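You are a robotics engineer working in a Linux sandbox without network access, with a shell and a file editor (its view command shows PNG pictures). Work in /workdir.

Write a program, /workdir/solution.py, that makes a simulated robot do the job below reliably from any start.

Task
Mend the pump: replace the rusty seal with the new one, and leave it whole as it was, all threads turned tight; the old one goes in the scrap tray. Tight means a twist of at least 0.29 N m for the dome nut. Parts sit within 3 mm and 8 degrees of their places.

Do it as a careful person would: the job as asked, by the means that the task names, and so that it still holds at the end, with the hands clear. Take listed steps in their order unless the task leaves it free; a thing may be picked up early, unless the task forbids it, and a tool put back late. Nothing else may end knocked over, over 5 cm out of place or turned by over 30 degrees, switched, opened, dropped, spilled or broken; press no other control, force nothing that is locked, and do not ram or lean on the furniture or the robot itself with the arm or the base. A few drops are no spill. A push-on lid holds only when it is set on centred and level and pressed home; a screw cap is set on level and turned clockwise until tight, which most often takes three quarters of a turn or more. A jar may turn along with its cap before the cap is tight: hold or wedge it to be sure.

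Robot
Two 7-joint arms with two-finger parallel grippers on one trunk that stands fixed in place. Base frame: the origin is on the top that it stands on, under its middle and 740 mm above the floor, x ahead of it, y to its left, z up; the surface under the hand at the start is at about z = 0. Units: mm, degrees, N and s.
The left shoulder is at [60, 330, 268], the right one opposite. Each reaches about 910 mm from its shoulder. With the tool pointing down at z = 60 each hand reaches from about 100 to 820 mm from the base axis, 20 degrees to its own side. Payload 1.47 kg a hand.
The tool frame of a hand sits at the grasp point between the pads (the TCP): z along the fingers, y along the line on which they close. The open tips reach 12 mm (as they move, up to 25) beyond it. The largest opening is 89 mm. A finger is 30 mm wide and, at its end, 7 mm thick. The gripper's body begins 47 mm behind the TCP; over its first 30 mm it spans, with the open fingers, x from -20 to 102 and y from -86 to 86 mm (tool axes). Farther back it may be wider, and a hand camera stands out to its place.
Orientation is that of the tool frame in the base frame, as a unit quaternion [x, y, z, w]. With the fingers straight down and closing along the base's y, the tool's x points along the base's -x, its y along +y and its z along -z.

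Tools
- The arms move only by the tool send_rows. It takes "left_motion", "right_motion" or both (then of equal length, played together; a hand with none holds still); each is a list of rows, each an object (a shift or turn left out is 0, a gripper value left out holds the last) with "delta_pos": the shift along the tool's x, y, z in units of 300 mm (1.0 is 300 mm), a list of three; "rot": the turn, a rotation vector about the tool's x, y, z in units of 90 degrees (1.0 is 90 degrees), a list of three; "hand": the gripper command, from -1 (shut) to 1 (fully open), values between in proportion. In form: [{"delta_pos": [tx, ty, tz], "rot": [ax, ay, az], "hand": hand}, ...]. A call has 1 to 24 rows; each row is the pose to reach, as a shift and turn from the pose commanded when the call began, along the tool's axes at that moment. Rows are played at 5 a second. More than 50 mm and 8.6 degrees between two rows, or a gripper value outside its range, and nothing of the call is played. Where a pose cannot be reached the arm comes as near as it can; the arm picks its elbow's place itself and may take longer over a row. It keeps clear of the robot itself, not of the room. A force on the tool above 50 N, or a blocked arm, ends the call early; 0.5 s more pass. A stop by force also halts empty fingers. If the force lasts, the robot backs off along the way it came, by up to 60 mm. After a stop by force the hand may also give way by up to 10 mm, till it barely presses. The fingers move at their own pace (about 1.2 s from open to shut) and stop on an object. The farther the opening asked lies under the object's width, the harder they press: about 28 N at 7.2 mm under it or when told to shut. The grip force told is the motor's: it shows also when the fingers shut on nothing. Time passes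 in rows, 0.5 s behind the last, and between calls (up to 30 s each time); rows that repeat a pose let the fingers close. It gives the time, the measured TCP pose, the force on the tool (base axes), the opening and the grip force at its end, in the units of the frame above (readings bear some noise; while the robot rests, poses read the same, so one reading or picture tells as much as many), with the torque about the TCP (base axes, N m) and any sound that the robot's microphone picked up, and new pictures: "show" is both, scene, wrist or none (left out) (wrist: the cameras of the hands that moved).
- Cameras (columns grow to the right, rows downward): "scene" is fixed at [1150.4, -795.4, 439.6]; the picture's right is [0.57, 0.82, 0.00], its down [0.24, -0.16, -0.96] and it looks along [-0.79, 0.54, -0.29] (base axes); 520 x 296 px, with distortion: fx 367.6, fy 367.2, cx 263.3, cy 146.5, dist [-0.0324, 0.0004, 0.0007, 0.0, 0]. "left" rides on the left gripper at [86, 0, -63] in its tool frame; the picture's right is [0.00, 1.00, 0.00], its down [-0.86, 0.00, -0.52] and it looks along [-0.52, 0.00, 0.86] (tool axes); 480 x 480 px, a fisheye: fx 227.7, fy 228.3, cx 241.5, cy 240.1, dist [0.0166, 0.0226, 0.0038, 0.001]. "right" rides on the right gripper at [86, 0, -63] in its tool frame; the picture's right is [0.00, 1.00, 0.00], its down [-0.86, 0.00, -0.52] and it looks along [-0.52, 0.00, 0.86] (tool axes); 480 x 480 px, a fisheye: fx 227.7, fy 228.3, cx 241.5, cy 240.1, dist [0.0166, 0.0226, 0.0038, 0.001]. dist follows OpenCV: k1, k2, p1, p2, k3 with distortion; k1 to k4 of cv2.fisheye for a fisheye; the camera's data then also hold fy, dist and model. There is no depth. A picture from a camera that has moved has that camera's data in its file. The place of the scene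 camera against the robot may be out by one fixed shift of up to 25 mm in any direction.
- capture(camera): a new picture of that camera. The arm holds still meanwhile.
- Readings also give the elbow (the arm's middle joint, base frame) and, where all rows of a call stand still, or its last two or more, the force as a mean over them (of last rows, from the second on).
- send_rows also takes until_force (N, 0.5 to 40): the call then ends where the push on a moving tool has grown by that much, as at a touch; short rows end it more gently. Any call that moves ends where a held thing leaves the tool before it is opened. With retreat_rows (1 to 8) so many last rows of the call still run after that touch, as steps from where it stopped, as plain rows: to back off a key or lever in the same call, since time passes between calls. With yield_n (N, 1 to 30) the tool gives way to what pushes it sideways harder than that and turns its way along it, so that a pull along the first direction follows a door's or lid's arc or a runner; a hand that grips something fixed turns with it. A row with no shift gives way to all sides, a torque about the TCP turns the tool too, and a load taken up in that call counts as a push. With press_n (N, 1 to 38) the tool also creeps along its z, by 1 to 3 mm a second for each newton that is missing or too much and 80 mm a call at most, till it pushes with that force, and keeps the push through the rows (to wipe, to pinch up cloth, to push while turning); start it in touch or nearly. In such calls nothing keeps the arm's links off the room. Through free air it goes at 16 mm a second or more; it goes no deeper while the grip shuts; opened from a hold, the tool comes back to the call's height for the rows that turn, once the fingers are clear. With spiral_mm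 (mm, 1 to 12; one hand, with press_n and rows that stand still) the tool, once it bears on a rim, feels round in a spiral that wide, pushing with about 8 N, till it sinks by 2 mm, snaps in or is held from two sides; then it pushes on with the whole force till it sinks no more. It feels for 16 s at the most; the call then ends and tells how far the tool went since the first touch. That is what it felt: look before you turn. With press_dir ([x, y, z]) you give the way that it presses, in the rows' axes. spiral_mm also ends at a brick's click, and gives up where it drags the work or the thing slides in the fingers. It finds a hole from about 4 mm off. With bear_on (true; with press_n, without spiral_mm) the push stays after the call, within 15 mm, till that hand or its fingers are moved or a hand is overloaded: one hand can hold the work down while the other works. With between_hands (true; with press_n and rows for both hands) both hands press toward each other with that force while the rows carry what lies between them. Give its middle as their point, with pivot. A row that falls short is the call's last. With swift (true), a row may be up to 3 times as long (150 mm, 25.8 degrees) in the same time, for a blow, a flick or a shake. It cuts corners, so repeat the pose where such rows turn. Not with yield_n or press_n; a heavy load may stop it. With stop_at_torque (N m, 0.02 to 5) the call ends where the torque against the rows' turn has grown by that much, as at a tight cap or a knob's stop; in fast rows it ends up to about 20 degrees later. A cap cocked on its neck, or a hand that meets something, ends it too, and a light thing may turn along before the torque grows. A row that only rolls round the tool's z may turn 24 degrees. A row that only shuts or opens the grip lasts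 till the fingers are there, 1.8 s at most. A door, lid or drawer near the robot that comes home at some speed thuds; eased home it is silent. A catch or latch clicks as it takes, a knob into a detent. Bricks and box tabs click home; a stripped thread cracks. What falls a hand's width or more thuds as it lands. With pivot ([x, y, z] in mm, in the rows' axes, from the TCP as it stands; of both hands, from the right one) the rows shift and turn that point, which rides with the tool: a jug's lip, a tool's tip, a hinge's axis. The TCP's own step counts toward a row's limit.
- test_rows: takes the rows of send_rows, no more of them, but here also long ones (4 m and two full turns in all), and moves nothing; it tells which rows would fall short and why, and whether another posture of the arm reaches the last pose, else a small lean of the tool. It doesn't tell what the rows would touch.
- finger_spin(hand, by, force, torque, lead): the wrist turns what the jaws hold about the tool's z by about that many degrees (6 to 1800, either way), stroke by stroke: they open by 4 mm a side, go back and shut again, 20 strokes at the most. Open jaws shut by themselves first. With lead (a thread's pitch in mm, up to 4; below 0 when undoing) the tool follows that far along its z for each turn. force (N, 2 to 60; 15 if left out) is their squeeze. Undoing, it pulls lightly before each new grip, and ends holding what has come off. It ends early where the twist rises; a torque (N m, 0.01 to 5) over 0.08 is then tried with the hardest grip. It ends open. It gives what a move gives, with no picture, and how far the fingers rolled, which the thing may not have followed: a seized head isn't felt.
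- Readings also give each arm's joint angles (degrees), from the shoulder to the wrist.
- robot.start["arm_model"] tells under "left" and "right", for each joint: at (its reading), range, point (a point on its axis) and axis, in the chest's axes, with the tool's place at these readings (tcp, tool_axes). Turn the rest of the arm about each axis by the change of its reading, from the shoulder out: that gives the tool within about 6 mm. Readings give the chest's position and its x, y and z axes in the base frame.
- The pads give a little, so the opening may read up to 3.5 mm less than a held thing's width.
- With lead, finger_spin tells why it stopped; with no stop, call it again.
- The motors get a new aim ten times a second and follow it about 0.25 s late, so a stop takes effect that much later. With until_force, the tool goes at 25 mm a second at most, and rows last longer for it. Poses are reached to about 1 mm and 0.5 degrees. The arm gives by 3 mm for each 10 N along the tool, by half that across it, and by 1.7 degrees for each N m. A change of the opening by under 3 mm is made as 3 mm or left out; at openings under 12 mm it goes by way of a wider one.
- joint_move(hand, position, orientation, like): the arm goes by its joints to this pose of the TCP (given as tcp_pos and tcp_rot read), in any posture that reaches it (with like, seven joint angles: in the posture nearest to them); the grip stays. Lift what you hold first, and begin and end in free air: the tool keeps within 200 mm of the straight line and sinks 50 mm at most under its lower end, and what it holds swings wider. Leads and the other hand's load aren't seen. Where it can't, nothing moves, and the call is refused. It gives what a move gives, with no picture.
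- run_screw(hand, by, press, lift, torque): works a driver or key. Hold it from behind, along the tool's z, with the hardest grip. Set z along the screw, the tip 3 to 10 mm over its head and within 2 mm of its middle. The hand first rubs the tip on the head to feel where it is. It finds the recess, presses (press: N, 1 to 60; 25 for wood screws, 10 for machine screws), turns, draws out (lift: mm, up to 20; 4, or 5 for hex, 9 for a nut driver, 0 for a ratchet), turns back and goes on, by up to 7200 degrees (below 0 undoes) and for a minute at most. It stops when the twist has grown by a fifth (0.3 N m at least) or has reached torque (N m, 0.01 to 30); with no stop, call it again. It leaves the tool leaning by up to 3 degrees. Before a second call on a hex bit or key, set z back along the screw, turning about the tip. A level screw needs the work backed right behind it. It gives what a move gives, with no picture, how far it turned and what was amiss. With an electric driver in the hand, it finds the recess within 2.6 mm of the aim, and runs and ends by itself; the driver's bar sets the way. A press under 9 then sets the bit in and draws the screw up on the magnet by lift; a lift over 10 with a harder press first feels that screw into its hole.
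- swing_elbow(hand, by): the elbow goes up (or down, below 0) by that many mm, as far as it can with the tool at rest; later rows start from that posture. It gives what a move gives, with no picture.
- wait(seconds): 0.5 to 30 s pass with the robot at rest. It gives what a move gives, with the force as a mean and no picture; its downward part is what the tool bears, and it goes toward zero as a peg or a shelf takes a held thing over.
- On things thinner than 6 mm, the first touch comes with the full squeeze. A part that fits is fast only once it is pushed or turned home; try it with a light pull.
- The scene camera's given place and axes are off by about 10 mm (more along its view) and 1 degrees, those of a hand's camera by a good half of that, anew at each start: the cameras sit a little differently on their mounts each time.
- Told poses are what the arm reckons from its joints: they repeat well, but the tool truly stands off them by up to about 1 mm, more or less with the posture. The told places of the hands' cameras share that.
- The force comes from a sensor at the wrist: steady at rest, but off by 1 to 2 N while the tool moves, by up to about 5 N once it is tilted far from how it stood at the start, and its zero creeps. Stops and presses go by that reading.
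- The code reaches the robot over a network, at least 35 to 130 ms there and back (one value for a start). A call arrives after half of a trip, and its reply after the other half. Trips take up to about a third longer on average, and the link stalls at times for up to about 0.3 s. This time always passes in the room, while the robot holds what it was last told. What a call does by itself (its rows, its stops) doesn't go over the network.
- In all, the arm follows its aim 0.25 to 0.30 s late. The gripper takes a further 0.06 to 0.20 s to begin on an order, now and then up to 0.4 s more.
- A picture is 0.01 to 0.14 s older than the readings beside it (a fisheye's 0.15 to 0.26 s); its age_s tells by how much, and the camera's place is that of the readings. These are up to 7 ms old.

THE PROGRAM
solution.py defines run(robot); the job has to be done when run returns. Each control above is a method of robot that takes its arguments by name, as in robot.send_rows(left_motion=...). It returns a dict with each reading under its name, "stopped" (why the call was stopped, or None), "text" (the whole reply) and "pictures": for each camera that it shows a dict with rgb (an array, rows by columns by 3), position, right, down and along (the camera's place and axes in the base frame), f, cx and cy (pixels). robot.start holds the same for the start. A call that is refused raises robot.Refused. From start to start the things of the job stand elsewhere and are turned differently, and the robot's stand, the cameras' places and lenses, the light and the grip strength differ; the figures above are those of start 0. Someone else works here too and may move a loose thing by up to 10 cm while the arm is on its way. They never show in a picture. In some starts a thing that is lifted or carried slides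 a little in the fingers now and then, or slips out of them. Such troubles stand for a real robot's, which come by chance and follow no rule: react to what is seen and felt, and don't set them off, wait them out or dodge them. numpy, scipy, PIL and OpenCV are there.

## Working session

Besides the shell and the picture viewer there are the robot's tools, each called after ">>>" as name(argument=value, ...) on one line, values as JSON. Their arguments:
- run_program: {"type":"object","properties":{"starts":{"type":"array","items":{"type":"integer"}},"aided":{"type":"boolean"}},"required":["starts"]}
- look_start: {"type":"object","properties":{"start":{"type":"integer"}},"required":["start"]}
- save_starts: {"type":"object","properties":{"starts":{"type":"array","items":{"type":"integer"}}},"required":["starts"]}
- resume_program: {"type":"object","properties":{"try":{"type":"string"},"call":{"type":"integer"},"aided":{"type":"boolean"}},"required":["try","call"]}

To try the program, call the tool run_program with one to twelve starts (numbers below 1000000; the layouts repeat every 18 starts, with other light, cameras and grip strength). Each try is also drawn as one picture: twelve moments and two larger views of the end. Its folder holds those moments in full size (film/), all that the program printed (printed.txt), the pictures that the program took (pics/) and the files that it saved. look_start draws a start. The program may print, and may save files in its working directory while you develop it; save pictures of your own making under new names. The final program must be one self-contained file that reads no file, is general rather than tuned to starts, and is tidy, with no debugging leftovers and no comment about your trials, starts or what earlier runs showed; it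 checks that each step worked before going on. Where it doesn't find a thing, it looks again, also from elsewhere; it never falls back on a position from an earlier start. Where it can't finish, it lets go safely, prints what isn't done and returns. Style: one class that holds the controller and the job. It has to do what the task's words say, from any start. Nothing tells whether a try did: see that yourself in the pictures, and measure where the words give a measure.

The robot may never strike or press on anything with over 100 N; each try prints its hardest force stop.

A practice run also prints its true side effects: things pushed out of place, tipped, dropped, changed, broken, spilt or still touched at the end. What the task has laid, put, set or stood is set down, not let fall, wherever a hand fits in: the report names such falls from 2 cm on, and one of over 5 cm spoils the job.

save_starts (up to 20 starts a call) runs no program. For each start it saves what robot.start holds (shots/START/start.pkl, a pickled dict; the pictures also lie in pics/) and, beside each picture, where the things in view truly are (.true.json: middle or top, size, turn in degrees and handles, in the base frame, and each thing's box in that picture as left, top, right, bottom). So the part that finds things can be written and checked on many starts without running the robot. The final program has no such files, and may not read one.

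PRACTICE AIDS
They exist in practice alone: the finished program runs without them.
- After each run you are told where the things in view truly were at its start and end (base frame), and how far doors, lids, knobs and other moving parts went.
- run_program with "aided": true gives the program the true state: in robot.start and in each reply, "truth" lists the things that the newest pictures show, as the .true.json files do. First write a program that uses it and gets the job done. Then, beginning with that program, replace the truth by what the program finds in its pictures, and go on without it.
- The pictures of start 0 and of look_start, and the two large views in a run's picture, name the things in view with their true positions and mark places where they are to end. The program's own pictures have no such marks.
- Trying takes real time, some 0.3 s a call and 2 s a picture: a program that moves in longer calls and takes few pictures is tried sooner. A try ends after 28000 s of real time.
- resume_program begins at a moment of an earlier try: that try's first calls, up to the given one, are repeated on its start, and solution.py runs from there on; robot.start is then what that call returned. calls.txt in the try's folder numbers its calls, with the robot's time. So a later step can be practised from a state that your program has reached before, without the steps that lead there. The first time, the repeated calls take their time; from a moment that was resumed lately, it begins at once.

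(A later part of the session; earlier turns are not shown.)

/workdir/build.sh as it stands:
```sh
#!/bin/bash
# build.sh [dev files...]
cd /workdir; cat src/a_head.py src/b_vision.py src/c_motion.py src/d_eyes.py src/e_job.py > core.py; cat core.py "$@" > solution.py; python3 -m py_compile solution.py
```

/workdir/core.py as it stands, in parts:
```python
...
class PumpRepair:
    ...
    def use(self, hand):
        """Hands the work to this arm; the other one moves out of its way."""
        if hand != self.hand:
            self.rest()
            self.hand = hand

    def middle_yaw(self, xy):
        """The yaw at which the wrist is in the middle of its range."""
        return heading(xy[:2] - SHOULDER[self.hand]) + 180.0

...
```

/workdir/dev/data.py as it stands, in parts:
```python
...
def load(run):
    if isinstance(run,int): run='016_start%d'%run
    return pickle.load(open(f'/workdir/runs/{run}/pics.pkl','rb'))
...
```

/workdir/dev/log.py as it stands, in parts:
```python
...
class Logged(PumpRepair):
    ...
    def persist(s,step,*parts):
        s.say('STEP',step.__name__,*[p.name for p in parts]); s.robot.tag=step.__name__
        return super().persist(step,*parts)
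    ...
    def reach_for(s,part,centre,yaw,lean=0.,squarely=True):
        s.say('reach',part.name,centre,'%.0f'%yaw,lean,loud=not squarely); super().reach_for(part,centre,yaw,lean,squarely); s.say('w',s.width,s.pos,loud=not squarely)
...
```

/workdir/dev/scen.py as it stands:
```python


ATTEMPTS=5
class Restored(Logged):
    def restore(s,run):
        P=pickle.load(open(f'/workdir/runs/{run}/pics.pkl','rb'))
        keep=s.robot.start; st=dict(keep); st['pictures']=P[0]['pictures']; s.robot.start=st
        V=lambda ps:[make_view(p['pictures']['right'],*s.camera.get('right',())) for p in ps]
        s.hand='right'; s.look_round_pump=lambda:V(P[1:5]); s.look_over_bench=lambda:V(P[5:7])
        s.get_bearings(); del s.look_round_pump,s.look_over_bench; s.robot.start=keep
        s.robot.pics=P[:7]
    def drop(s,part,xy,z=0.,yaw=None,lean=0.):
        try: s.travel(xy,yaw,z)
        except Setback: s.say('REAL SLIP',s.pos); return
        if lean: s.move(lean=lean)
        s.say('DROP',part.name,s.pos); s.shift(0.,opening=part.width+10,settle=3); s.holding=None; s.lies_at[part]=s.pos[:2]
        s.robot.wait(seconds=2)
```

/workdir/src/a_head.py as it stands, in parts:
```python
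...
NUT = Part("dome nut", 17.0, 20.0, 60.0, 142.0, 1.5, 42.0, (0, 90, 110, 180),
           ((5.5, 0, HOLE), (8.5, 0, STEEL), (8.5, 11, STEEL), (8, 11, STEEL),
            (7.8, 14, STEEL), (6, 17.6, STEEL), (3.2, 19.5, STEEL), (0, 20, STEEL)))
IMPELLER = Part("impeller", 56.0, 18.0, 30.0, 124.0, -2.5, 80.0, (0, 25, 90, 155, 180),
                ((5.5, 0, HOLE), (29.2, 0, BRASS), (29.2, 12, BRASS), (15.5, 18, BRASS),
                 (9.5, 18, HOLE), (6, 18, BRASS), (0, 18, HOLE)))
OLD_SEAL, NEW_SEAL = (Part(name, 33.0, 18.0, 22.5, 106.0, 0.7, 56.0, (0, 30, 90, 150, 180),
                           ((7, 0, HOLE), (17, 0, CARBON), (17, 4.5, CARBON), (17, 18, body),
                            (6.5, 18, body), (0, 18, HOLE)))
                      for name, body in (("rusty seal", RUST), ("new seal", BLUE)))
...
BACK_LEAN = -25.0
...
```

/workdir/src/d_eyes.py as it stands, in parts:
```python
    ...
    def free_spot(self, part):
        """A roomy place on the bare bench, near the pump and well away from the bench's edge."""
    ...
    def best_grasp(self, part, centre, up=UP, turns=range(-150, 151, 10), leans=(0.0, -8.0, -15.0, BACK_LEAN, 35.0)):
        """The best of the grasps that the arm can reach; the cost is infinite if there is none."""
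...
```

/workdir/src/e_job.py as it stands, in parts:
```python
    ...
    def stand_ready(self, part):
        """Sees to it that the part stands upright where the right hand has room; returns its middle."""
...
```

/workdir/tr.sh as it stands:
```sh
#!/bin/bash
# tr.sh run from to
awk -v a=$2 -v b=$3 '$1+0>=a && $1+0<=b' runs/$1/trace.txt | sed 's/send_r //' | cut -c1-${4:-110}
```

>>> resume_program(try="026_start4", call=222, aided=true)

```text
start 4: the program ran to its end; ended at 968 s after 215 calls; force stops 0; side effects: pump seal is still touched; pump leaflet is still touched; picture: runs/030_start4/film.png
truly, at the start (base frame, mm): new seal middle [274.0, 6.0, 21.0], turned 98.0 degrees; impeller middle [318.0, -177.0, 133.0], turned 135.0 degrees; dome nut middle [318.0, -177.0, 152.0], turned 135.0 degrees; rusty seal middle [318.0, -177.0, 115.0], turned 135.0 degrees; scrap tray top [467.0, -410.0, 4.0], turned 135.0 degrees; leaflet middle [342.0, -612.0, 133.0], turned 134.0 degrees; coolant pump middle [318.0, -177.0, 76.0], turned 135.0 degrees; scrap tray middle [467.0, -410.0, 14.0], turned 135.0 degrees; spares board middle [223.0, 15.0, 6.0], turned 152.0 degrees; pump spanner middle [542.0, -326.0, 25.0], turned 123.0 degrees; spanner rest middle [542.0, -326.0, 11.0], turned 123.0 degrees
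truly, at the end (base frame, mm): new seal middle [697.0, -527.0, 95.0], turned 116.0 degrees; impeller middle [686.0, -435.0, 9.0], turned 109.0 degrees; dome nut middle [600.0, -517.0, 10.0], turned -19.0 degrees; rusty seal middle [468.0, -411.0, 13.0], turned 104.0 degrees; scrap tray top [467.0, -410.0, 4.0], turned 135.0 degrees; scrap tray middle [467.0, -410.0, 14.0], turned 135.0 degrees; spanner rest middle [542.0, -326.0, 11.0], turned 123.0 degrees; pump spanner middle [542.0, -326.0, 25.0], turned 123.0 degrees; leaflet middle [341.0, -613.0, 133.0], turned 134.0 degrees
 0. 1.] 16.4 ([756.0, -418.0, 9.0], -157.0, 0)
46 t592 reach impeller [ 755.6 -417.7    9. ] 123 0.0
53 t614 w 57.5 [ 755.7 -417.9   22.4]
53 t614 set_down impeller [ 698. -444.] 120 0.0
68 t637 locate impeller right [ 698. -444.    9.] [0. 0. 1.] 16.3 ([698.0, -444.0, 9.0], -160.0, 0)
74 t658 locate impeller right [ 697.5 -443.     7. ] [0. 0. 1.] 16.6 ([698.0, -444.0, 9.0], -160.0, 0)
74 t658 reach impeller [ 697.5 -443.     7. ] 90 -25.0
85 t686 w 57.5 [ 697.6 -452.1   26.9]
89 t695 DROP impeller [ 697.9 -443.9   94.8]
91 t697 STEP stand_ready impeller
124 t770 locate impeller right [ 721.5 -445.5   29.2] [-0.6  0.8  0. ] 7.6 ([720.0, -447.0, 29.0], -136.0, 90)
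124 t770 reach impeller [ 727.9 -453.2   29.2] 310 -25.0
135 t799 w 56.4 [ 722.5 -446.9   32.2]
135 t799 set_down impeller [ 698. -444.] 140 50.0
154 t836 locate impeller right [ 685.5 -434.5    9. ] [0. 0. 1.] 15.2 ([686.0, -435.0, 9.0], 109.0, 0)
154 t836 STEP stand_ready new seal
160 t857 locate new seal right [273.   7.  21.] [0. 0. 1.] 11.4 ([274.0, 6.0, 21.0], 98.0, 0)
160 t857 reach new seal [273.   7.  21.] 188 0.0
167 t879 w 32.9 [272.8   6.9  37.2]
167 t879 set_down new seal [ 676. -532.] 112 0.0
184 t913 locate new seal right [ 676.  -532.5    9. ] [0. 0. 1.] 13.4 ([676.0, -533.0, 9.0], 22.0, 0)
190 t930 locate new seal right [ 676.  -532.5    9. ] [0. 0. 1.] 13.2 ([676.0, -533.0, 9.0], 22.0, 0)
190 t930 reach new seal [ 676.  -532.5    9. ] 62 -25.0
200 t954 w 33.6 [ 671.4 -540.6   30.9]
   ! 205 the right forearm leant on something, up to 19 N stopped in row 10 (right hand): the arm was blocked (forearm on something outside); the commanded pose is now 
Traceback (most recent call last):
  File "solution.py", line 1285, in run
    try: a.main()
         ~~~~~~^^
  File "solution.py", line 1316, in main
    xy=s.free_spot(part); s.drop(part,xy,z-k*15,s.middle_yaw(xy)+35-70*k,lean)
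                          ~~~~~~^^^^^^^^^^^^^^^^^^^^^^^^^^^^^^^^^^^^^^^^^^^^^^
  File "solution.py", line 1305, in drop
    if lean: s.move(lean=lean)
             ~~~~~~^^^^^^^^^^^
  File "solution.py", line 407, in move
    return self.play(path + path[-1:] * settle, opening, **guard)
           ~~~~~~~~~^^^^^^^^^^^^^^^^^^^^^^^^^^^^^^^^^^^^^^^^^^^^^
  File "solution.py", line 389, in play
    raise Setback(stopped)
<run_path>.Setback: stopped in row 10 (right hand): the arm was blocked (forearm on something outside); the commanded pose is now the measured one

elbow min -317 z 294 t 967.5 calls 205 cpu 103
```

```bash
cd /workdir; head -12 runs/030_start4/printed.txt | cut -c1-150; cat > dev/s4.py <<'E'
class Scenario(Restored):
    def main(s):
        s.restore('026_start4'); s.lies_at[NUT]=np.array([600.,-517.]); s.lies_at[IMPELLER]=np.array([697.,-446.]); s.axis=np.array([318.1,-176.3])
        s.hand='left'; s.use('right')
        for part,drops in ((NEW_SEAL,((100,65),(150,65))),(NUT,((100,60),(80,30))),(IMPELLER,((170,65),))):
            for z,lean in drops:
                c=s.stand_ready(part); _,yaw,_,_=s.best_grasp(part,c,leans=[BACK_LEAN]); s.reach_for(part,c,yaw,BACK_LEAN,squarely=False)
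                xy=np.array([640.,-560.]) if part is NEW_SEAL else s.free_spot(part); s.drop(part,xy,z,s.middle_yaw(xy)-35,lean)
                if not s.persist(s.stand_ready,part): return
E
./build.sh dev/log.py dev/scen.py dev/s4.py
```

```text
0 t480 axis [ 317.2 -175.8] yaw 44.9 ([318.0, -177.0, 76.0], 135.0, 0) seal [270.  12.] tray [ 463.5 -406.5]
1 t486 STEP stand_ready impeller
7 t497 locate impeller right [ 697. -446.    9.] [0. 0. 1.] 17.2 ([697.0, -446.0, 9.0], 90.0, 0)
13 t518 locate impeller right [ 696.5 -445.5    7. ] [0. 0. 1.] 16.6 ([697.0, -446.0, 9.0], 90.0, 0)
13 t518 reach impeller [ 696.5 -445.5    7. ] 90 -25.0
24 t546 w 55.9 [ 697.  -454.5   26.9]
29 t560 DROP impeller [ 698.3 -443.6  110.3]
31 t561 STEP stand_ready impeller
46 t592 locate impeller right [ 755.6 -417.7    9. ] [0. 0. 1.] 16.4 ([756.0, -418.0, 9.0], -157.0, 0)
46 t592 reach impeller [ 755.6 -417.7    9. ] 123 0.0
53 t614 w 57.5 [ 755.7 -417.9   22.4]
53 t614 set_down impeller [ 698. -444.] 120 0.0
```

>>> resume_program(try="026_start4", call=222, aided=true)

```text
start 4: the program ran to its end; ended at 1414 s after 507 calls; force stops 0; side effects: pump scrap was pushed out of place; pump scrap is still touched; picture: runs/031_start4/film.png
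truly, at the start (base frame, mm): new seal middle [274.0, 6.0, 21.0], turned 98.0 degrees; impeller middle [318.0, -177.0, 133.0], turned 135.0 degrees; dome nut middle [318.0, -177.0, 152.0], turned 135.0 degrees; rusty seal middle [318.0, -177.0, 115.0], turned 135.0 degrees; scrap tray top [467.0, -410.0, 4.0], turned 135.0 degrees; leaflet middle [342.0, -612.0, 133.0], turned 134.0 degrees; coolant pump middle [318.0, -177.0, 76.0], turned 135.0 degrees; scrap tray middle [467.0, -410.0, 14.0], turned 135.0 degrees; spares board middle [223.0, 15.0, 6.0], turned 152.0 degrees; pump spanner middle [542.0, -326.0, 25.0], turned 123.0 degrees; spanner rest middle [542.0, -326.0, 11.0], turned 123.0 degrees
truly, at the end (base frame, mm): new seal middle [670.0, -532.0, 9.0], turned 34.0 degrees; impeller middle [697.0, -446.0, 9.0], turned 90.0 degrees; dome nut middle [584.0, -517.0, 10.0], turned -43.0 degrees; rusty seal middle [516.0, -502.0, 16.0], turned 66.0 degrees; scrap tray top [529.0, -443.0, 16.0], turned 112.0 degrees; scrap tray middle [529.0, -444.0, 26.0], turned 112.0 degrees; spanner rest middle [542.0, -323.0, 11.0], turned 123.0 degrees; pump spanner middle [541.0, -325.0, 25.0], turned 125.0 degrees; leaflet middle [342.0, -612.0, 133.0], turned 134.0 degrees; coolant pump middle [318.0, -177.0, 76.0], turned 135.0 degrees
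3 ([542.0, -461.0, 9.0], 18.0, 90)
326 t1134 reach dome nut [ 544.6 -470.2   10.5] 285 35.0
Setback: the jaws shut to 0 mm, not on the dome nut
363 t1201 locate dome nut right [ 540.  -456.    10.5] [ 0.2 -1.   0. ] 6.3 ([540.0, -457.0, 9.0], 16.0, 90)
363 t1201 reach dome nut [ 531.8 -461.8   10.5] 215 -25.0
373 t1225 w 23.7 [ 539.8 -456.3   34.2]
373 t1225 set_down dome nut [ 584. -528.] 225 -25.0
392 t1258 locate dome nut right [ 591.5 -522.     8.5] [ 0.6 -0.8  0. ] 8.6 ([592.0, -523.0, 9.0], 45.0, 90)
392 t1258 reach dome nut [ 585.1 -514.3    8.5] 130 -25.0
Setback: the fingers came down on something at the dome nut
   ! 400 right hand out of reach, approached as far as the arm can: row 4 (row 4: joint 1 at its end (1 is at the shoul
409 t1289 locate dome nut right [ 591.  -522.     8.5] [ 0.6 -0.8  0. ] 8.1 ([592.0, -523.0, 9.0], 45.0, 90)
409 t1289 reach dome nut [ 591.  -522.     8.5] 40 0.0
416 t1311 w 23.7 [ 590.9 -521.9   29.4]
416 t1311 set_down dome nut [ 584. -528.] 10 0.0
431 t1334 locate dome nut right [ 586.  -532.5    6.7] [ 0.2 -0.9 -0.3] 6.2 ([586.0, -533.0, 9.0], 43.0, 111)
431 t1334 reach dome nut [ 584.3 -522.7    6.7] 100 -25.0
442 t1354 w 19.6 [ 586.4 -533.2   29.7]
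442 t1354 set_down dome nut [ 584. -528.] 109 50.0
461 t1384 locate dome nut right [ 583. -515.   10.] [0. 0. 1.] 5.8 ([584.0, -517.0, 10.0], -43.0, 0)
467 t1399 locate dome nut right [ 583.5 -515.    10. ] [0. 0. 1.] 6.0 ([584.0, -517.0, 10.0], -43.0, 0)
467 t1399 reach dome nut [ 583.5 -515.    10. ] 101 -25.0
Traceback (most recent call last):
  File "solution.py", line 1285, in run
    try: a.main()
         ~~~~~~^^
  File "solution.py", line 1314, in main
    c=s.stand_ready(part); _,yaw,_,_=s.best_grasp(part,c,leans=[BACK_LEAN]); s.reach_for(part,c,yaw,BACK_LEAN,squarely=False)
                                                                             ~~~~~~~~~~~^^^^^^^^^^^^^^^^^^^^^^^^^^^^^^^^^^^^^
  File "solution.py", line 1281, in reach_for
    s.say('reach',part.name,centre,'%.0f'%yaw,lean,loud=not squarely); super().reach_for(part,centre,yaw,lean,squarely); s.say('w',s.width,s.pos,loud=not squarely)
                                                                       ~~~~~~~~~~~~~~~~~^^^^^^^^^^^^^^^^^^^^^^^^^^^^^^^
  File "solution.py", line 871, in reach_for
    raise Setback(f"the fingers came down on something at the {part.name}")
<run_path>.Setback: the fingers came down on something at the dome nut

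elbow min -317 z 262 t 1413.8 calls 473 cpu 128
```

```bash
cd /workdir && cut -c1-150 runs/031_start4/printed.txt | head -62; python3 - <<'E'
import pickle
P=pickle.load(open('/workdir/runs/031_start4/pics.pkl','rb')); last=None
for p in P[7:]:
    for t in p['truth'] or []:
        if t['name']=='scrap tray' and 'centre' in t and t['centre']!=last: last=t['centre']; print(p['n'],last,t['yaw'],t['tilt'])
E
```

```text
0 t480 axis [ 317.2 -175.8] yaw 44.9 ([318.0, -177.0, 76.0], 135.0, 0) seal [270.  12.] tray [ 463.5 -406.5]
7 t494 locate new seal right [273.5   6.5  21. ] [0. 0. 1.] 11.7 ([274.0, 6.0, 21.0], 98.0, 0)
7 t494 reach new seal [273.5   6.5  21. ] 188 0.0
14 t517 w 32.9 [273.7   6.8  37.3]
14 t517 set_down new seal [ 674. -540.] 111 0.0
31 t552 locate new seal right [ 673.5 -540.5    7. ] [0. 0. 1.] 12.6 ([674.0, -542.0, 9.0], 21.0, 0)
31 t552 reach new seal [ 673.5 -540.5    9. ] 61 -25.0
40 t576 w 33.6 [ 668.8 -549.1   29.5]
44 t586 DROP new seal [ 639.7 -560.   100.9]
46 t587 STEP stand_ready new seal
60 t612 locate new seal right [ 628.4 -523.2    9. ] [ 0.  0. -1.] 7.2 ([652.0, -577.0, 92.0], 34.0, 90)
60 t612 reach new seal [ 637.7 -519.6    9. ] 21 -25.0
72 t642 w 33.1 [ 628.9 -522.6   29.1]
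72 t642 set_down new seal [ 674. -540.] 111 50.0
90 t674 locate new seal right [ 672.  -534.5   15. ] [ 0.3 -0.9  0. ] 8.2 ([673.0, -537.0, 17.0], 21.0, 90)
90 t674 reach new seal [ 672.  -534.5   15. ] 112 0.0
98 t694 w 32.9 [ 671.9 -534.4   26.6]
98 t694 set_down new seal [ 674. -540.] 53 0.0
113 t717 locate new seal right [ 673.5 -543.    17. ] [-0.5 -0.9  0. ] 8.2 ([673.0, -544.0, 17.0], -37.0, 90)
113 t717 reach new seal [ 678.5 -534.3   17. ] 60 -25.0
123 t742 w 32.9 [ 674.  -543.    29.4]
123 t742 set_down new seal [ 674. -540.] 111 50.0
141 t773 locate new seal right [ 671.5 -530.     7. ] [0. 0. 1.] 11.9 ([672.0, -531.0, 9.0], 15.0, 0)
147 t791 locate new seal right [ 671.5 -531.     9. ] [0. 0. 1.] 12.4 ([672.0, -531.0, 9.0], 15.0, 0)
147 t791 reach new seal [ 671.5 -531.     9. ] 72 -25.0
158 t815 w 33.1 [ 668.6 -540.3   29.9]
162 t824 DROP new seal [ 640.  -560.1  149.7]
   ! 163 heard: thud
164 t826 STEP stand_ready new seal
172 t842 locate new seal right [ 617.5 -538.6    9. ] [ 0.  0. -1.] 5.6 ([618.0, -540.0, 9.0], 37.0, 180)
172 t842 reach new seal [ 614.2 -529.2    9. ] 109 -25.0
183 t866 w 34.0 [ 616.8 -537.4   29.7]
183 t866 set_down new seal [ 674. -540.] 111 50.0
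201 t895 locate new seal right [ 668.5 -538.    17. ] [ 0.3 -0.9  0. ] 7.9 ([669.0, -540.0, 17.0], 20.0, 90)
201 t895 reach new seal [ 668.5 -538.    17. ] 111 0.0
211 t918 w 32.4 [ 668.3 -537.8   24.9]
211 t918 set_down new seal [ 674. -540.] 52 0.0
226 t940 locate new seal right [ 673.  -540.5   15. ] [-0.6 -0.8  0. ] 7.4 ([673.0, -542.0, 16.0], -37.0, 90)
226 t940 reach new seal [ 679.4 -532.8   15. ] 50 -25.0
234 t964 w 32.9 [ 673.1 -540.1   29.9]
234 t964 set_down new seal [ 674. -540.] 111 50.0
252 t995 locate new seal right [ 669.  -530.5    7. ] [0. 0. 1.] 11.9 ([670.0, -532.0, 9.0], 34.0, 0)
258 t1013 locate dome nut right [ 590.  -509.5   10. ] [0. 0. 1.] 2.6 ([590.0, -511.0, 10.0], -2.0, 0)
258 t1013 reach dome nut [ 590.  -509.5   10. ] 111 -25.0
267 t1032 w 16.8 [ 593.5 -518.2   29.8]
271 t1039 DROP dome nut [ 583.9 -527.9  100.2]
273 t1041 STEP stand_ready dome nut
287 t1065 locate dome nut right [ 542.9 -461.4    8.5] [ 0.2 -1.   0. ] 5.6 ([544.0, -462.0, 9.0], 12.0, 90)
287 t1065 reach dome nut [ 549.9 -468.5    8.5] 315 35.0
Setback: the jaws shut to 0 mm, not on the dome nut
326 t1134 locate dome nut right [ 542.  -460.5   10.5] [ 0.3 -0.9  0. ] 6.3 ([542.0, -461.0, 9.0], 18.0, 90)
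326 t1134 reach dome nut [ 544.6 -470.2   10.5] 285 35.0
Setback: the jaws shut to 0 mm, not on the dome nut
363 t1201 locate dome nut right [ 540.  -456.    10.5] [ 0.2 -1.   0. ] 6.3 ([540.0, -457.0, 9.0], 16.0, 90)
363 t1201 reach dome nut [ 531.8 -461.8   10.5] 215 -25.0
373 t1225 w 23.7 [ 539.8 -456.3   34.2]
373 t1225 set_down dome nut [ 584. -528.] 225 -25.0
392 t1258 locate dome nut right [ 591.5 -522.     8.5] [ 0.6 -0.8  0. ] 8.6 ([592.0, -523.0, 9.0], 45.0, 90)
392 t1258 reach dome nut [ 585.1 -514.3    8.5] 130 -25.0
Setback: the fingers came down on something at the dome nut
   ! 400 right hand out of reach, approached as far as the arm can: row 4 (row 4: joint 1 at its end (1 is at the shoul
409 t1289 locate dome nut right [ 591.  -522.     8.5] [ 0.6 -0.8  0. ] 8.1 ([592.0, -523.0, 9.0], 45.0, 90)
28 [467.0, -410.0, 14.0] 135.0 0
389 [521.0, -481.0, 14.0] 135.0 0
406 [519.0, -480.0, 14.0] 135.0 0
428 [545.0, -453.0, 31.0] 98.0 18
458 [529.0, -446.0, 26.0] 112.0 10
```

View /workdir/runs/031_start4/film.png

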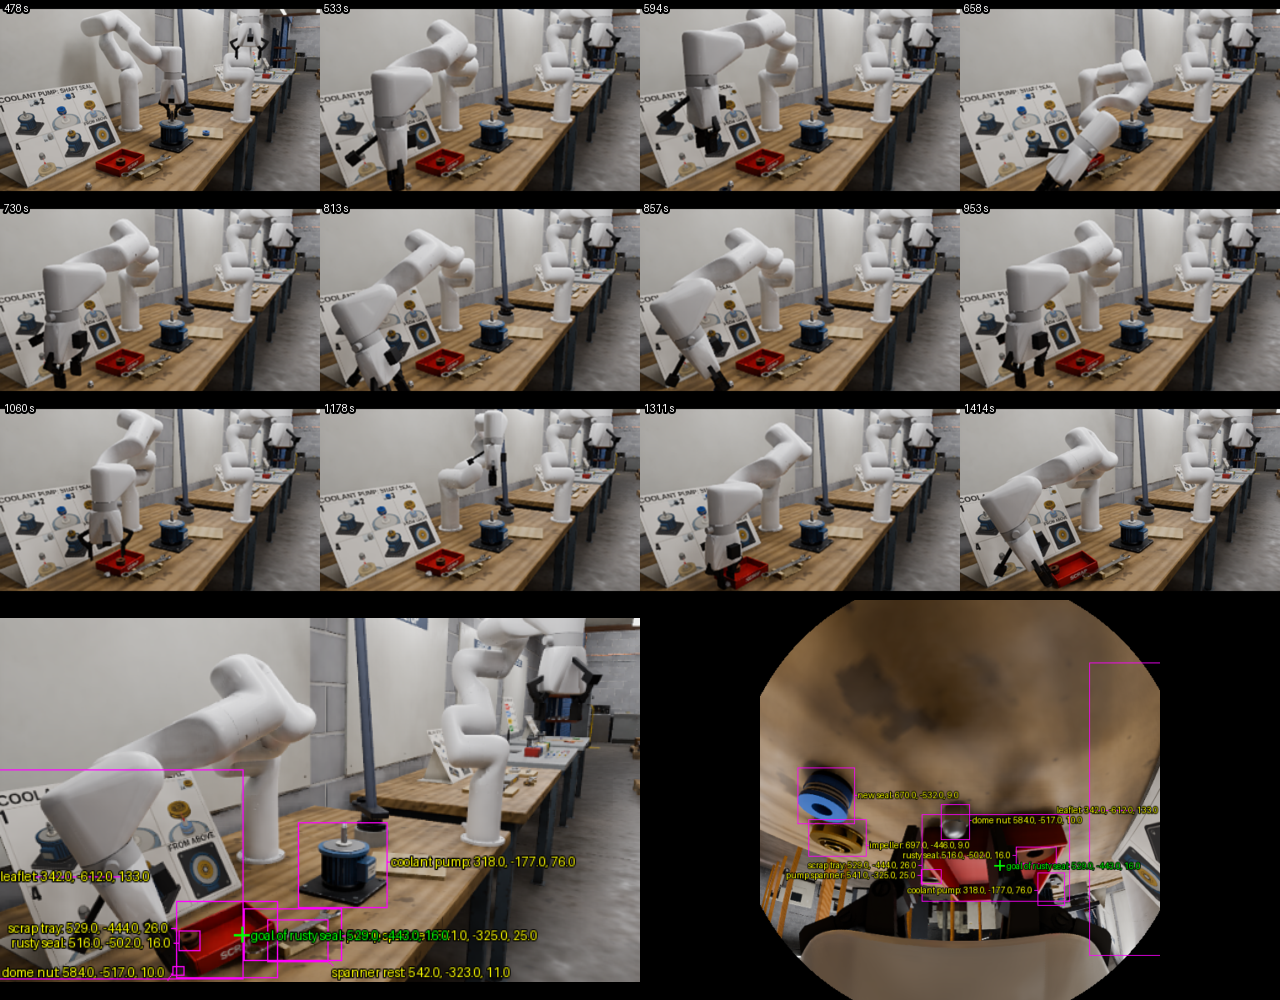

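```bash
cd /workdir && ./tr.sh 031_start4 288 300 125; ./tr.sh 031_start4 364 386 125; python3 - <<'E'
import pickle
P=pickle.load(open('/workdir/runs/031_start4/pics.pkl','rb'))
for p in P[7:]:
    if 280<p['n']<410: print(p['n'],[(t['name'][:6],t['centre'],t['yaw']) for t in p['truth'] or [] if 'centre' in t and t['name'] in('scrap tray','rusty seal')])
E
```

```text
288 1072.3 r [580.1, -499.4, 82.3] y315 F [0.2, -0.4, -0.4] Tz 0.01 w 42.1 e-67/505 l0 
289 1073.3 r [579.8, -499.4, 82.2] y315 F [0.3, -0.6, -0.2] Tz 0.01 w 42.1 e-67/505 l0 
290 1074.9 r [580.8, -498.8, 82.8] y315 F [-0.3, -0.6, 1.1] Tz -0.05 w 42.1 e-66/393 l35 
291 1077.8 r [559.5, -479.6, 42.5] y315 F [-0.4, -0.6, 0.6] Tz -0.04 w 42.1 e-54/408 l35 
292 1079.7 r [560.1, -479.7, 28.4] y315 F [-0.7, -0.9, 1.4] Tz -0.03 w 42.1 e-54/402 l35 U
293 1080.8 r [560.3, -479.3, 28.4] y315 F [-0.8, -0.4, 1.5] Tz -0.02 w 42.1 e-54/402 l35 U
294 1081.8 r [560.2, -479.5, 30.4] y315 F [-0.5, -0.7, 0.6] Tz -0.07 w 42.3 e-54/403 l35 
295 1082.8 r [560.2, -479.5, 30.2] y315 F [-0.4, -0.4, 0.5] Tz -0.05 w 42.3 e-54/403 l35 
296 1084.0 r [560.9, -478.5, 30.0] y315 F [-0.5, -0.7, 0.4] Tz -0.05 w 42.1 e-54/404 l35 
297 1084.9 r [561.1, -479.7, 30.9] y315 F [-0.2, -0.6, 0.6] Tz -0.03 w 42.3 e-55/402 l35 
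298 1085.9 r [561.1, -479.5, 31.1] y315 F [-0.3, -0.5, 0.6] Tz -0.04 w 0.0 e-54/403 l35 
299 1087.5 r [561.1, -479.5, 31.1] y315 F [-0.2, -0.3, 0.5] Tz -0.03 w 42.1 e-54/403 l35 
300 1089.1 r [560.6, -479.5, 100.6] y315 F [-0.2, -0.3, -0.2] Tz -0.03 w 42.1 e-65/431 l35 
364 1208.6 r [554.8, -445.1, 82.1] y216 F [0.1, -0.6, 0.0] Tz 0.01 w 42.1 e-22/504 l0 
365 1209.6 r [554.8, -445.2, 82.1] y216 F [0.1, -0.6, 0.0] Tz 0.01 w 42.1 e-22/504 l0 
366 1211.0 r [554.6, -445.2, 82.5] y216 F [-0.2, -0.3, 0.3] Tz 0.01 w 42.1 e38/444 l-25 
367 1213.8 r [539.7, -456.1, 42.6] y216 F [-0.3, -0.5, 0.0] Tz 0.01 w 42.1 e42/437 l-25 
368 1215.3 r [539.2, -456.0, 31.4] y216 F [-0.4, 0.0, 1.0] Tz 0.01 w 42.1 e45/432 l-25 U
369 1216.4 r [539.3, -456.4, 31.5] y216 F [-0.2, -0.3, 1.8] Tz 0.0 w 42.1 e45/432 l-25 U
370 1217.4 r [539.1, -456.1, 33.5] y216 F [-0.3, -0.1, -0.1] Tz 0.03 w 42.1 e45/433 l-25 
371 1218.4 r [540.1, -456.5, 33.3] y216 F [-0.6, -0.2, 0.0] Tz 0.03 w 42.1 e45/433 l-25 
372 1219.3 r [539.2, -456.2, 33.5] y216 F [-0.2, -0.2, -0.1] Tz 0.01 w 42.1 e45/433 l-25 
373 1225.1 r [539.8, -456.3, 34.2] y216 F [-0.5, -0.7, 2.5] Tz 0.04 w 23.7 e44/434 l-25 
374 1227.8 r [563.1, -439.4, 97.1] y216 F [-0.4, -0.4, -1.8] Tz 0.01 w 23.7 e36/447 l-25 
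375 1229.2 r [562.2, -439.2, 96.8] y215 F [0.3, -0.8, -1.9] Tz 0.01 w 23.7 e-25/507 l-0 
376 1231.2 r [590.8, -520.1, 78.5] y225 F [0.3, -0.5, -1.9] Tz 0.01 w 23.7 e-11/472 l0 
377 1232.6 r [590.6, -521.2, 79.4] y225 F [-0.2, -0.4, -1.5] Tz 0.01 w 23.7 e37/419 l-25 
378 1234.0 r [590.3, -521.0, 55.7] y225 F [-0.3, -0.3, -1.7] Tz 0.02 w 23.7 e42/409 l-25 
379 1236.1 r [590.7, -520.8, 34.0] y225 F [-0.8, 0.0, 0.1] Tz 0.03 w 23.7 e46/399 l-25 U
380 1237.2 r [591.4, -520.8, 34.2] y225 F [-0.4, -0.2, 0.2] Tz 0.02 w 23.7 e46/398 l-25 U
381 1238.0 r [590.9, -520.1, 34.6] y225 F [-0.1, 0.1, -1.5] Tz 0.02 w 23.7 e46/398 l-25 
382 1239.4 r [591.3, -520.0, 34.8] y225 F [-0.4, -0.5, -0.1] Tz 0.01 w 37.5 e47/398 l-25 
383 1241.0 r [590.7, -520.2, 69.9] y225 F [-0.6, -0.3, -0.2] Tz 0.02 w 37.5 e41/413 l-25 
384 1242.6 r [611.7, -500.2, 134.0] y225 F [-0.5, -0.5, -0.2] Tz 0.01 w 37.5 e35/423 l-25 
385 1244.1 r [611.8, -501.3, 134.3] y225 F [-0.1, -0.8, -0.4] Tz 0.01 w 37.5 e-13/481 l0 
386 1249.5 r [589.5, -523.4, 90.6] y96 F [0.3, -0.7, -0.1] Tz 0.01 w 88.3 e42/426 l-0 
281 [('rusty ', [468.0, -411.0, 13.0], 104.0), ('scrap ', [467.0, -410.0, 14.0], 135.0)]
284 [('rusty ', [468.0, -411.0, 13.0], 104.0), ('scrap ', [467.0, -410.0, 14.0], 135.0)]
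287 [('rusty ', [468.0, -411.0, 13.0], 104.0), ('scrap ', [467.0, -410.0, 14.0], 135.0)]
305 [('rusty ', [468.0, -411.0, 13.0], 104.0), ('scrap ', [467.0, -410.0, 14.0], 135.0)]
308 [('rusty ', [468.0, -411.0, 13.0], 104.0), ('scrap ', [467.0, -410.0, 14.0], 135.0)]
311 [('rusty ', [468.0, -411.0, 13.0], 104.0), ('scrap ', [467.0, -410.0, 14.0], 135.0)]
314 [('rusty ', [468.0, -411.0, 13.0], 104.0), ('scrap ', [467.0, -410.0, 14.0], 135.0)]
317 [('rusty ', [468.0, -411.0, 13.0], 104.0)]
320 [('rusty ', [468.0, -411.0, 13.0], 104.0), ('scrap ', [467.0, -410.0, 14.0], 135.0)]
323 [('rusty ', [468.0, -411.0, 13.0], 104.0), ('scrap ', [467.0, -410.0, 14.0], 135.0)]
326 [('rusty ', [468.0, -411.0, 13.0], 104.0), ('scrap ', [467.0, -410.0, 14.0], 135.0)]
342 [('rusty ', [468.0, -411.0, 13.0], 104.0), ('scrap ', [467.0, -410.0, 14.0], 135.0)]
345 [('rusty ', [468.0, -411.0, 13.0], 104.0), ('scrap ', [467.0, -410.0, 14.0], 135.0)]
348 [('rusty ', [468.0, -411.0, 13.0], 104.0), ('scrap ', [467.0, -410.0, 14.0], 135.0)]
351 [('rusty ', [468.0, -411.0, 13.0], 104.0), ('scrap ', [467.0, -410.0, 14.0], 135.0)]
354 [('rusty ', [468.0, -411.0, 13.0], 104.0)]
357 [('rusty ', [468.0, -411.0, 13.0], 104.0), ('scrap ', [467.0, -410.0, 14.0], 135.0)]
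360 [('rusty ', [468.0, -411.0, 13.0], 104.0), ('scrap ', [467.0, -410.0, 14.0], 135.0)]
363 [('rusty ', [468.0, -411.0, 13.0], 104.0), ('scrap ', [467.0, -410.0, 14.0], 135.0)]
389 [('rusty ', [497.0, -506.0, 13.0], 102.0), ('scrap ', [521.0, -481.0, 14.0], 135.0)]
392 [('rusty ', [497.0, -506.0, 13.0], 102.0), ('scrap ', [521.0, -481.0, 14.0], 135.0)]
406 [('rusty ', [495.0, -505.0, 13.0], 102.0), ('scrap ', [519.0, -480.0, 14.0], 135.0)]
409 [('rusty ', [495.0, -505.0, 13.0], 102.0), ('scrap ', [519.0, -480.0, 14.0], 135.0)]
```

```bash
cd /workdir && cat build.sh && wc -l src/* && cat src/a_head.py src/b_vision.py
```

```text
#!/bin/bash
# build.sh [dev files...]
cd /workdir; cat src/a_head.py src/b_vision.py src/c_motion.py src/d_eyes.py src/e_job.py > core.py; cat core.py "$@" > solution.py; python3 -m py_compile solution.py
  129 src/a_head.py
  169 src/b_vision.py
  216 src/c_motion.py
  326 src/d_eyes.py
  391 src/e_job.py
 1231 total
"""Replaces the shaft seal of a coolant pump.

The dome nut and the impeller come off and are parked on the bench, the rusty
seal goes into the scrap tray, and the new seal, the impeller and the nut go on.
Things are found with the hand cameras, which are first calibrated on the pump;
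whatever fits closely is done by feel. Units: mm, degrees, N and N m.
"""
from collections import namedtuple

import cv2
import numpy as np
from scipy.optimize import least_squares
from scipy.spatial.transform import Rotation

# how a surface shows against the bench: its (tint, light) where it faces sideways, and where it faces up
STEEL, BRASS = ((0.35, -0.1), (1.0, 0.9)), ((0.15, -0.8), (1.0, 0.4))
BLUE, RUST = ((1.0, -0.1), (1.0, 0.9)), ((1.0, -0.7), (1.0, -0.4))
CARBON, HOLE = ((0.0, -0.9), (0.0, -0.3)), ((0.8, -0.9), (0.8, -0.9))

# width: across its flats; facet: angle from flat to flat; seat: height of its underside on
# the pump; bite: height of the fingertips over its underside as they draw it off;
# opening: of the jaws on the way to it; tilts: the ways it can lie;
# outline: (radius, height, surface up to there) from the middle of its underside round to its top
Part = namedtuple("Part", "name width height facet seat bite opening tilts outline")
NUT = Part("dome nut", 17.0, 20.0, 60.0, 142.0, 1.5, 42.0, (0, 90, 110, 180),
           ((5.5, 0, HOLE), (8.5, 0, STEEL), (8.5, 11, STEEL), (8, 11, STEEL),
            (7.8, 14, STEEL), (6, 17.6, STEEL), (3.2, 19.5, STEEL), (0, 20, STEEL)))
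IMPELLER = Part("impeller", 56.0, 18.0, 30.0, 124.0, -2.5, 80.0, (0, 25, 90, 155, 180),
                ((5.5, 0, HOLE), (29.2, 0, BRASS), (29.2, 12, BRASS), (15.5, 18, BRASS),
                 (9.5, 18, HOLE), (6, 18, BRASS), (0, 18, HOLE)))
OLD_SEAL, NEW_SEAL = (Part(name, 33.0, 18.0, 22.5, 106.0, 0.7, 56.0, (0, 30, 90, 150, 180),
                           ((7, 0, HOLE), (17, 0, CARBON), (17, 4.5, CARBON), (17, 18, body),
                            (6.5, 18, body), (0, 18, HOLE)))
                      for name, body in (("rusty seal", RUST), ("new seal", BLUE)))

PLATE_TOP, BOLT_TOP, FLANGE_TOP, KEY_TOP, STUD_TOP = 10.0, 14.0, 97.4, 141.0, 152.0
BOLT_RADIUS, HOLE_RADIUS = 87.9, 50.7
BOARD_TOP, TRAY_FLOOR, TRAY_RIM, CLUTTER_TOP = 12.0, 4.0, 28.0, 32.0
PITCH = 1.5
TIGHT = 0.29
ATTEMPTS = 8

WIDE_OPEN = 89.0
FINGER_HALF = 15.0
REACH = 700.0
BACK_LEAN = -25.0
SHOULDER = {"left": np.array([60.0, 330.0]), "right": np.array([60.0, -330.0])}
REST = {"left": np.array([330.0, 330.0, 380.0]), "right": np.array([480.0, -440.0, 380.0])}
LOOKOUTS = np.array([[400.0, -80.0], [580.0, -420.0]])
WORKSPACE = np.array([420.0, -230.0, 0.0])
CELL, FINE = 2.0, 0.5
WOOD_HUE = 0.54
UP = np.array([0.0, 0.0, 1.0])

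# colour: logarithm of the white-balanced picture, NaN where it shows the hand itself
View = namedtuple("View", "picture origin axes colour")
Box = namedtuple("Box", "middle size yaw")
Grasp = namedtuple("Grasp", "place yaw lean cost")


class Setback(Exception):
    """A step did not work out; it may be tried again."""


# -------------------------------------------------------------------- geometry

def at(xy, z):
    return np.array([xy[0], xy[1], z], float)


def heading(vector):
    return np.degrees(np.arctan2(vector[1], vector[0]))


def direction(angle):
    return np.stack([np.cos(np.radians(angle)), np.sin(np.radians(angle))], -1)


def distance(points, xy):
    return np.linalg.norm(points[..., :2] - xy[:2], axis=-1)


def wrap(angle, period=360.0):
    return (angle + period / 2) % period - period / 2


def grid(centre, half, step):
    """A level square of points around centre."""
    span = np.arange(-half, half + step / 2, step)
    return centre + np.stack(np.broadcast_arrays(span[:, None], span[None, :], 0.0), -1)


def toward(origin, points, z):
    """Where the lines from origin through the points cross the height z."""
    return origin + (points - origin) * (z - origin[2]) / (points[..., 2:] - origin[2])


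def tool_axes(yaw, lean=0.0):
    """Fingers down, closing along the base's y turned by yaw; lean lifts the camera's side."""
    return Rotation.from_euler("ZY", [yaw, 180.0 + lean], degrees=True).as_matrix()


def tip_reach(opening):
    """How far the fingertips stand beyond the TCP."""
    return np.sqrt(55.0 ** 2 - (opening / 2 - 9.0) ** 2) - 30.0


def tips_at(xy, floor, lean):
    """The point between the fingertips when their lower corners are on the floor."""
    return at(xy, floor + FINGER_HALF * abs(np.sin(np.radians(lean))))


def resting_height(part, tilt):
    """How high the part's middle is over what it lies on."""
    cosine, sine = direction(tilt)
    return max(radius * sine - (z - part.height / 2) * cosine for radius, z, _ in part.outline)


def hand_shape(part):
    """Points on the hand, open for this part, in the tool's axes from between the fingertips."""
    fingers = [(x, side * y, -back) for back in (0, 20, 40) for x in (-FINGER_HALF, 0, FINGER_HALF)
               for side in (-1, 1) for y in (part.width / 2 + 4, part.opening / 2 + 8 + 0.4 * back)]
    body = [(x, y, -47 - tip_reach(part.opening))
            for x in np.linspace(-20, 102, 6) for y in np.linspace(-86, 86, 7)]
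    wrist = [(*radius * direction(angle), -back) for angle in range(0, 360, 30)
             for back, radius in ((100, 48), (140, 48), (180, 48), (225, 80), (270, 120))]
    return np.array(fingers + body + wrist)


# -------------------------------------------------------------------- pictures

def make_view(picture, mount=np.zeros(6), white=np.zeros(3)):
    """Mount corrects the camera's pose: a shift and a turn in its own axes."""
    rows, columns = np.indices(picture["rgb"].shape[:2])
    right, down = (columns - picture["cx"]) / picture["f"], (rows - picture["cy"]) / picture["fy"]
    angle = np.hypot(right, down)
    right, down, along = right * np.sinc(angle / np.pi), down * np.sinc(angle / np.pi), np.cos(angle)
    to_tips = 75 / np.maximum(0.86 * along - 0.52 * down, 1e-3)
    x, y = 86 - to_tips * (0.86 * down + 0.52 * along), to_tips * right
    colour = (np.log(picture["rgb"] + 3.0) - white).astype(np.float32)
    colour[(angle > 1.15) | (x < -50) | ((x < 30) & (abs(y) > 32))] = np.nan
    return remount(View(picture, None, None, colour), mount)


def remount(view, mount):
    axes = np.array([view.picture[name] for name in ("right", "down", "along")], float)
    return view._replace(origin=view.picture["position"] + mount[:3] @ axes,
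                         axes=Rotation.from_rotvec(mount[3:], degrees=True).as_matrix() @ axes)


def project(view, points):
    lens = view.picture
    x, y, z = np.moveaxis((points - view.origin) @ view.axes.T, -1, 0)
    off = np.maximum(np.hypot(x, y), 1e-6)
    angle = np.arctan2(off, z)
    scale = angle * np.polyval([*lens["dist"][::-1], 1.0], angle ** 2) / off
    return np.stack([lens["f"] * x * scale + lens["cx"], lens["fy"] * y * scale + lens["cy"]], -1)


def sample(view, points):
    """The colours at a grid of points."""
    pixels = project(view, points).astype(np.float32)
    return cv2.remap(view.colour, pixels[..., 0], pixels[..., 1], cv2.INTER_LINEAR, borderValue=(np.nan,) * 3)


def warmth(colour):
    return colour[..., 0] - colour[..., 2]


def hue(colour):
    """Of a warm colour: 0 is red, 1 is yellow."""
    red, green, blue = np.moveaxis(np.exp(colour), -1, 0)
    return (green - blue) / np.maximum(red - blue, 1.0)


def ramp(value, nought, one):
    return np.clip((value - nought) / (one - nought), 0, 1)


def blur(layer, sigma):
    return cv2.GaussianBlur(np.float32(layer), (0, 0), sigma)


def ring(inner, outer, step=CELL):
    radius = distance(grid(np.zeros(3), step * np.ceil(outer / step), step), np.zeros(2))
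    return np.uint8((radius >= inner) & (radius <= outer))


def mean_over(layer, kernel):
    return cv2.filter2D(np.float32(layer), -1, np.float32(kernel / kernel.sum()))


def depth_inside(mask):
    return CELL * cv2.distanceTransform(np.uint8(mask), cv2.DIST_L2, 5)


def without_slivers(mask, radius):
    return cv2.morphologyEx(np.uint8(mask), cv2.MORPH_OPEN, ring(0, radius)) > 0


def closed(mask, radius):
    return cv2.morphologyEx(np.uint8(mask), cv2.MORPH_CLOSE, ring(0, radius)) > 0


def mean_seen(layers):
    return np.ma.filled(np.ma.masked_invalid(layers).mean(0), np.nan)


def median_seen(layers):
    return np.ma.filled(np.ma.median(np.ma.masked_invalid(layers), axis=0), np.nan)


def peak(score):
    return np.unravel_index(np.argmax(score), score.shape)


def likeness(part, colour):
    """From 0 to 1, how well the colours go with the part: steel, brass, rust or blue."""
    warm = warmth(colour)
    if part is NUT:
        return ramp(abs(warm), 0.27, 0.13)
    if part is IMPELLER:
        return ramp((hue(colour) - WOOD_HUE) * np.maximum(1 - np.exp(-warm), 0), 0.025, 0.055)
    if part is OLD_SEAL:
        return ramp(warm, 0.5, 0.7) * ramp(abs(hue(colour) - 0.34), 0.14, 0.08)
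    return ramp(warm, -0.15, -0.45)


def carbon(colour):
    """From 0 to 1, how well the colours go with the dark grey underside of a seal."""
    red = colour[..., 0]
    return ramp(median_seen(red.ravel()) - red - warmth(colour), 0.05, 0.35)


def changed(colour, before):
    """From 0 to 1, how far the colours lie outside what was near there before."""
    step = np.nan_to_num(colour - before)
    exposure = np.median(step[step != 0]) if step.any() else 0.0
    before = np.nan_to_num(before, nan=0.0) + np.float32(exposure)
    near = ring(0, CELL)
    excess = np.maximum(colour - cv2.dilate(before, near), cv2.erode(before, near) - colour)
    return ramp(excess.max(-1), 0.04, 0.14)


def flange_score(view, points, step):
    """High where the points lie on the middle of the pump's blue flange."""
    blue = np.clip(np.nan_to_num(-warmth(sample(view, points)), nan=-1.0), -0.1, 0.5)
    inside, band, outside = (mean_over(blue, ring(*radii, step)) for radii in ((36, 44), (46.5, 55), (57, 65)))
    return band - (inside + outside) / 2


def find_mark(view, point, size, window):
    """The pixel and the contrast of a light round mark near point (a dark one: size below 0)."""
    points = grid(point, window + 10, 0.25)
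    grey = np.nan_to_num(sample(view, points).mean(-1))
    score = np.sign(size) * (blur(grey, 2.4 * abs(size)) - blur(grey, 4.8 * abs(size)))
    best = peak(np.where(distance(points, point) < window, score, -np.inf))
    return project(view, points[best]), score[best]


def edges(layers):
    return blur(layers, 1) - blur(layers, 4)


def appearance(part, colour):
    """Two layers in which a part stands out: how well the colour goes with it, and the light."""
    if part is NUT:
        layers = np.dstack([-abs(warmth(colour)), colour.min(-1) / 2])
    else:
        layers = np.dstack([likeness(part, colour), colour[..., 2 if part is NEW_SEAL else 1] / 2])
    seen = np.isfinite(layers)
    filled = blur(np.nan_to_num(layers), 8) / np.maximum(blur(seen, 8), 1e-6)
    return edges(np.where(seen, layers, filled)) * seen


def render(part, centre, axes, origin, level):
    """The same two layers as they should be, on a fine grid at this level round the part's middle."""
    angles = np.arange(0, 361, 15)
    flats = direction(angles) / np.cos(np.radians(wrap(angles, part.facet)))[:, None]
    rings = np.array([np.c_[radius * (flats if part is NUT and 2 * radius == part.width else direction(angles)),
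                            np.full(len(angles), z - part.height / 2)] for radius, z, *_ in ((0, 0), *part.outline)])
    quads = np.stack([rings[:-1, :-1], rings[:-1, 1:], rings[1:, 1:], rings[1:, :-1]], 2).reshape(-1, 4, 3)
    quads = centre + quads @ axes.T
    normals = np.cross(quads[:, 2] - quads[:, 0], quads[:, 3] - quads[:, 1])
    facing_up = (normals[:, 2:] / np.linalg.norm(normals, axis=1, keepdims=True)).clip(0)
    side, top = np.repeat([surface for *_, surface in part.outline], len(angles) - 1, axis=0).swapaxes(0, 1)
    shades = side + (top - side) * facing_up ** [1, 2]
    half = int((0.7 * part.width + 14) / FINE)
    offsets = toward(origin, quads, level) - toward(origin, centre, level)
    corners = np.int32(16 * (half + offsets[..., 1::-1] / FINE))
    layers = np.zeros((2 * half + 1, 2 * half + 1, 2), np.float32)
    sight = origin - quads.mean(1)
    for k in np.argsort(-np.linalg.norm(sight, axis=1)):
        if normals[k] @ sight[k] > 0:
            cv2.fillConvexPoly(layers, corners[k], shades[k].tolist(), shift=4)
    return edges(layers)
```

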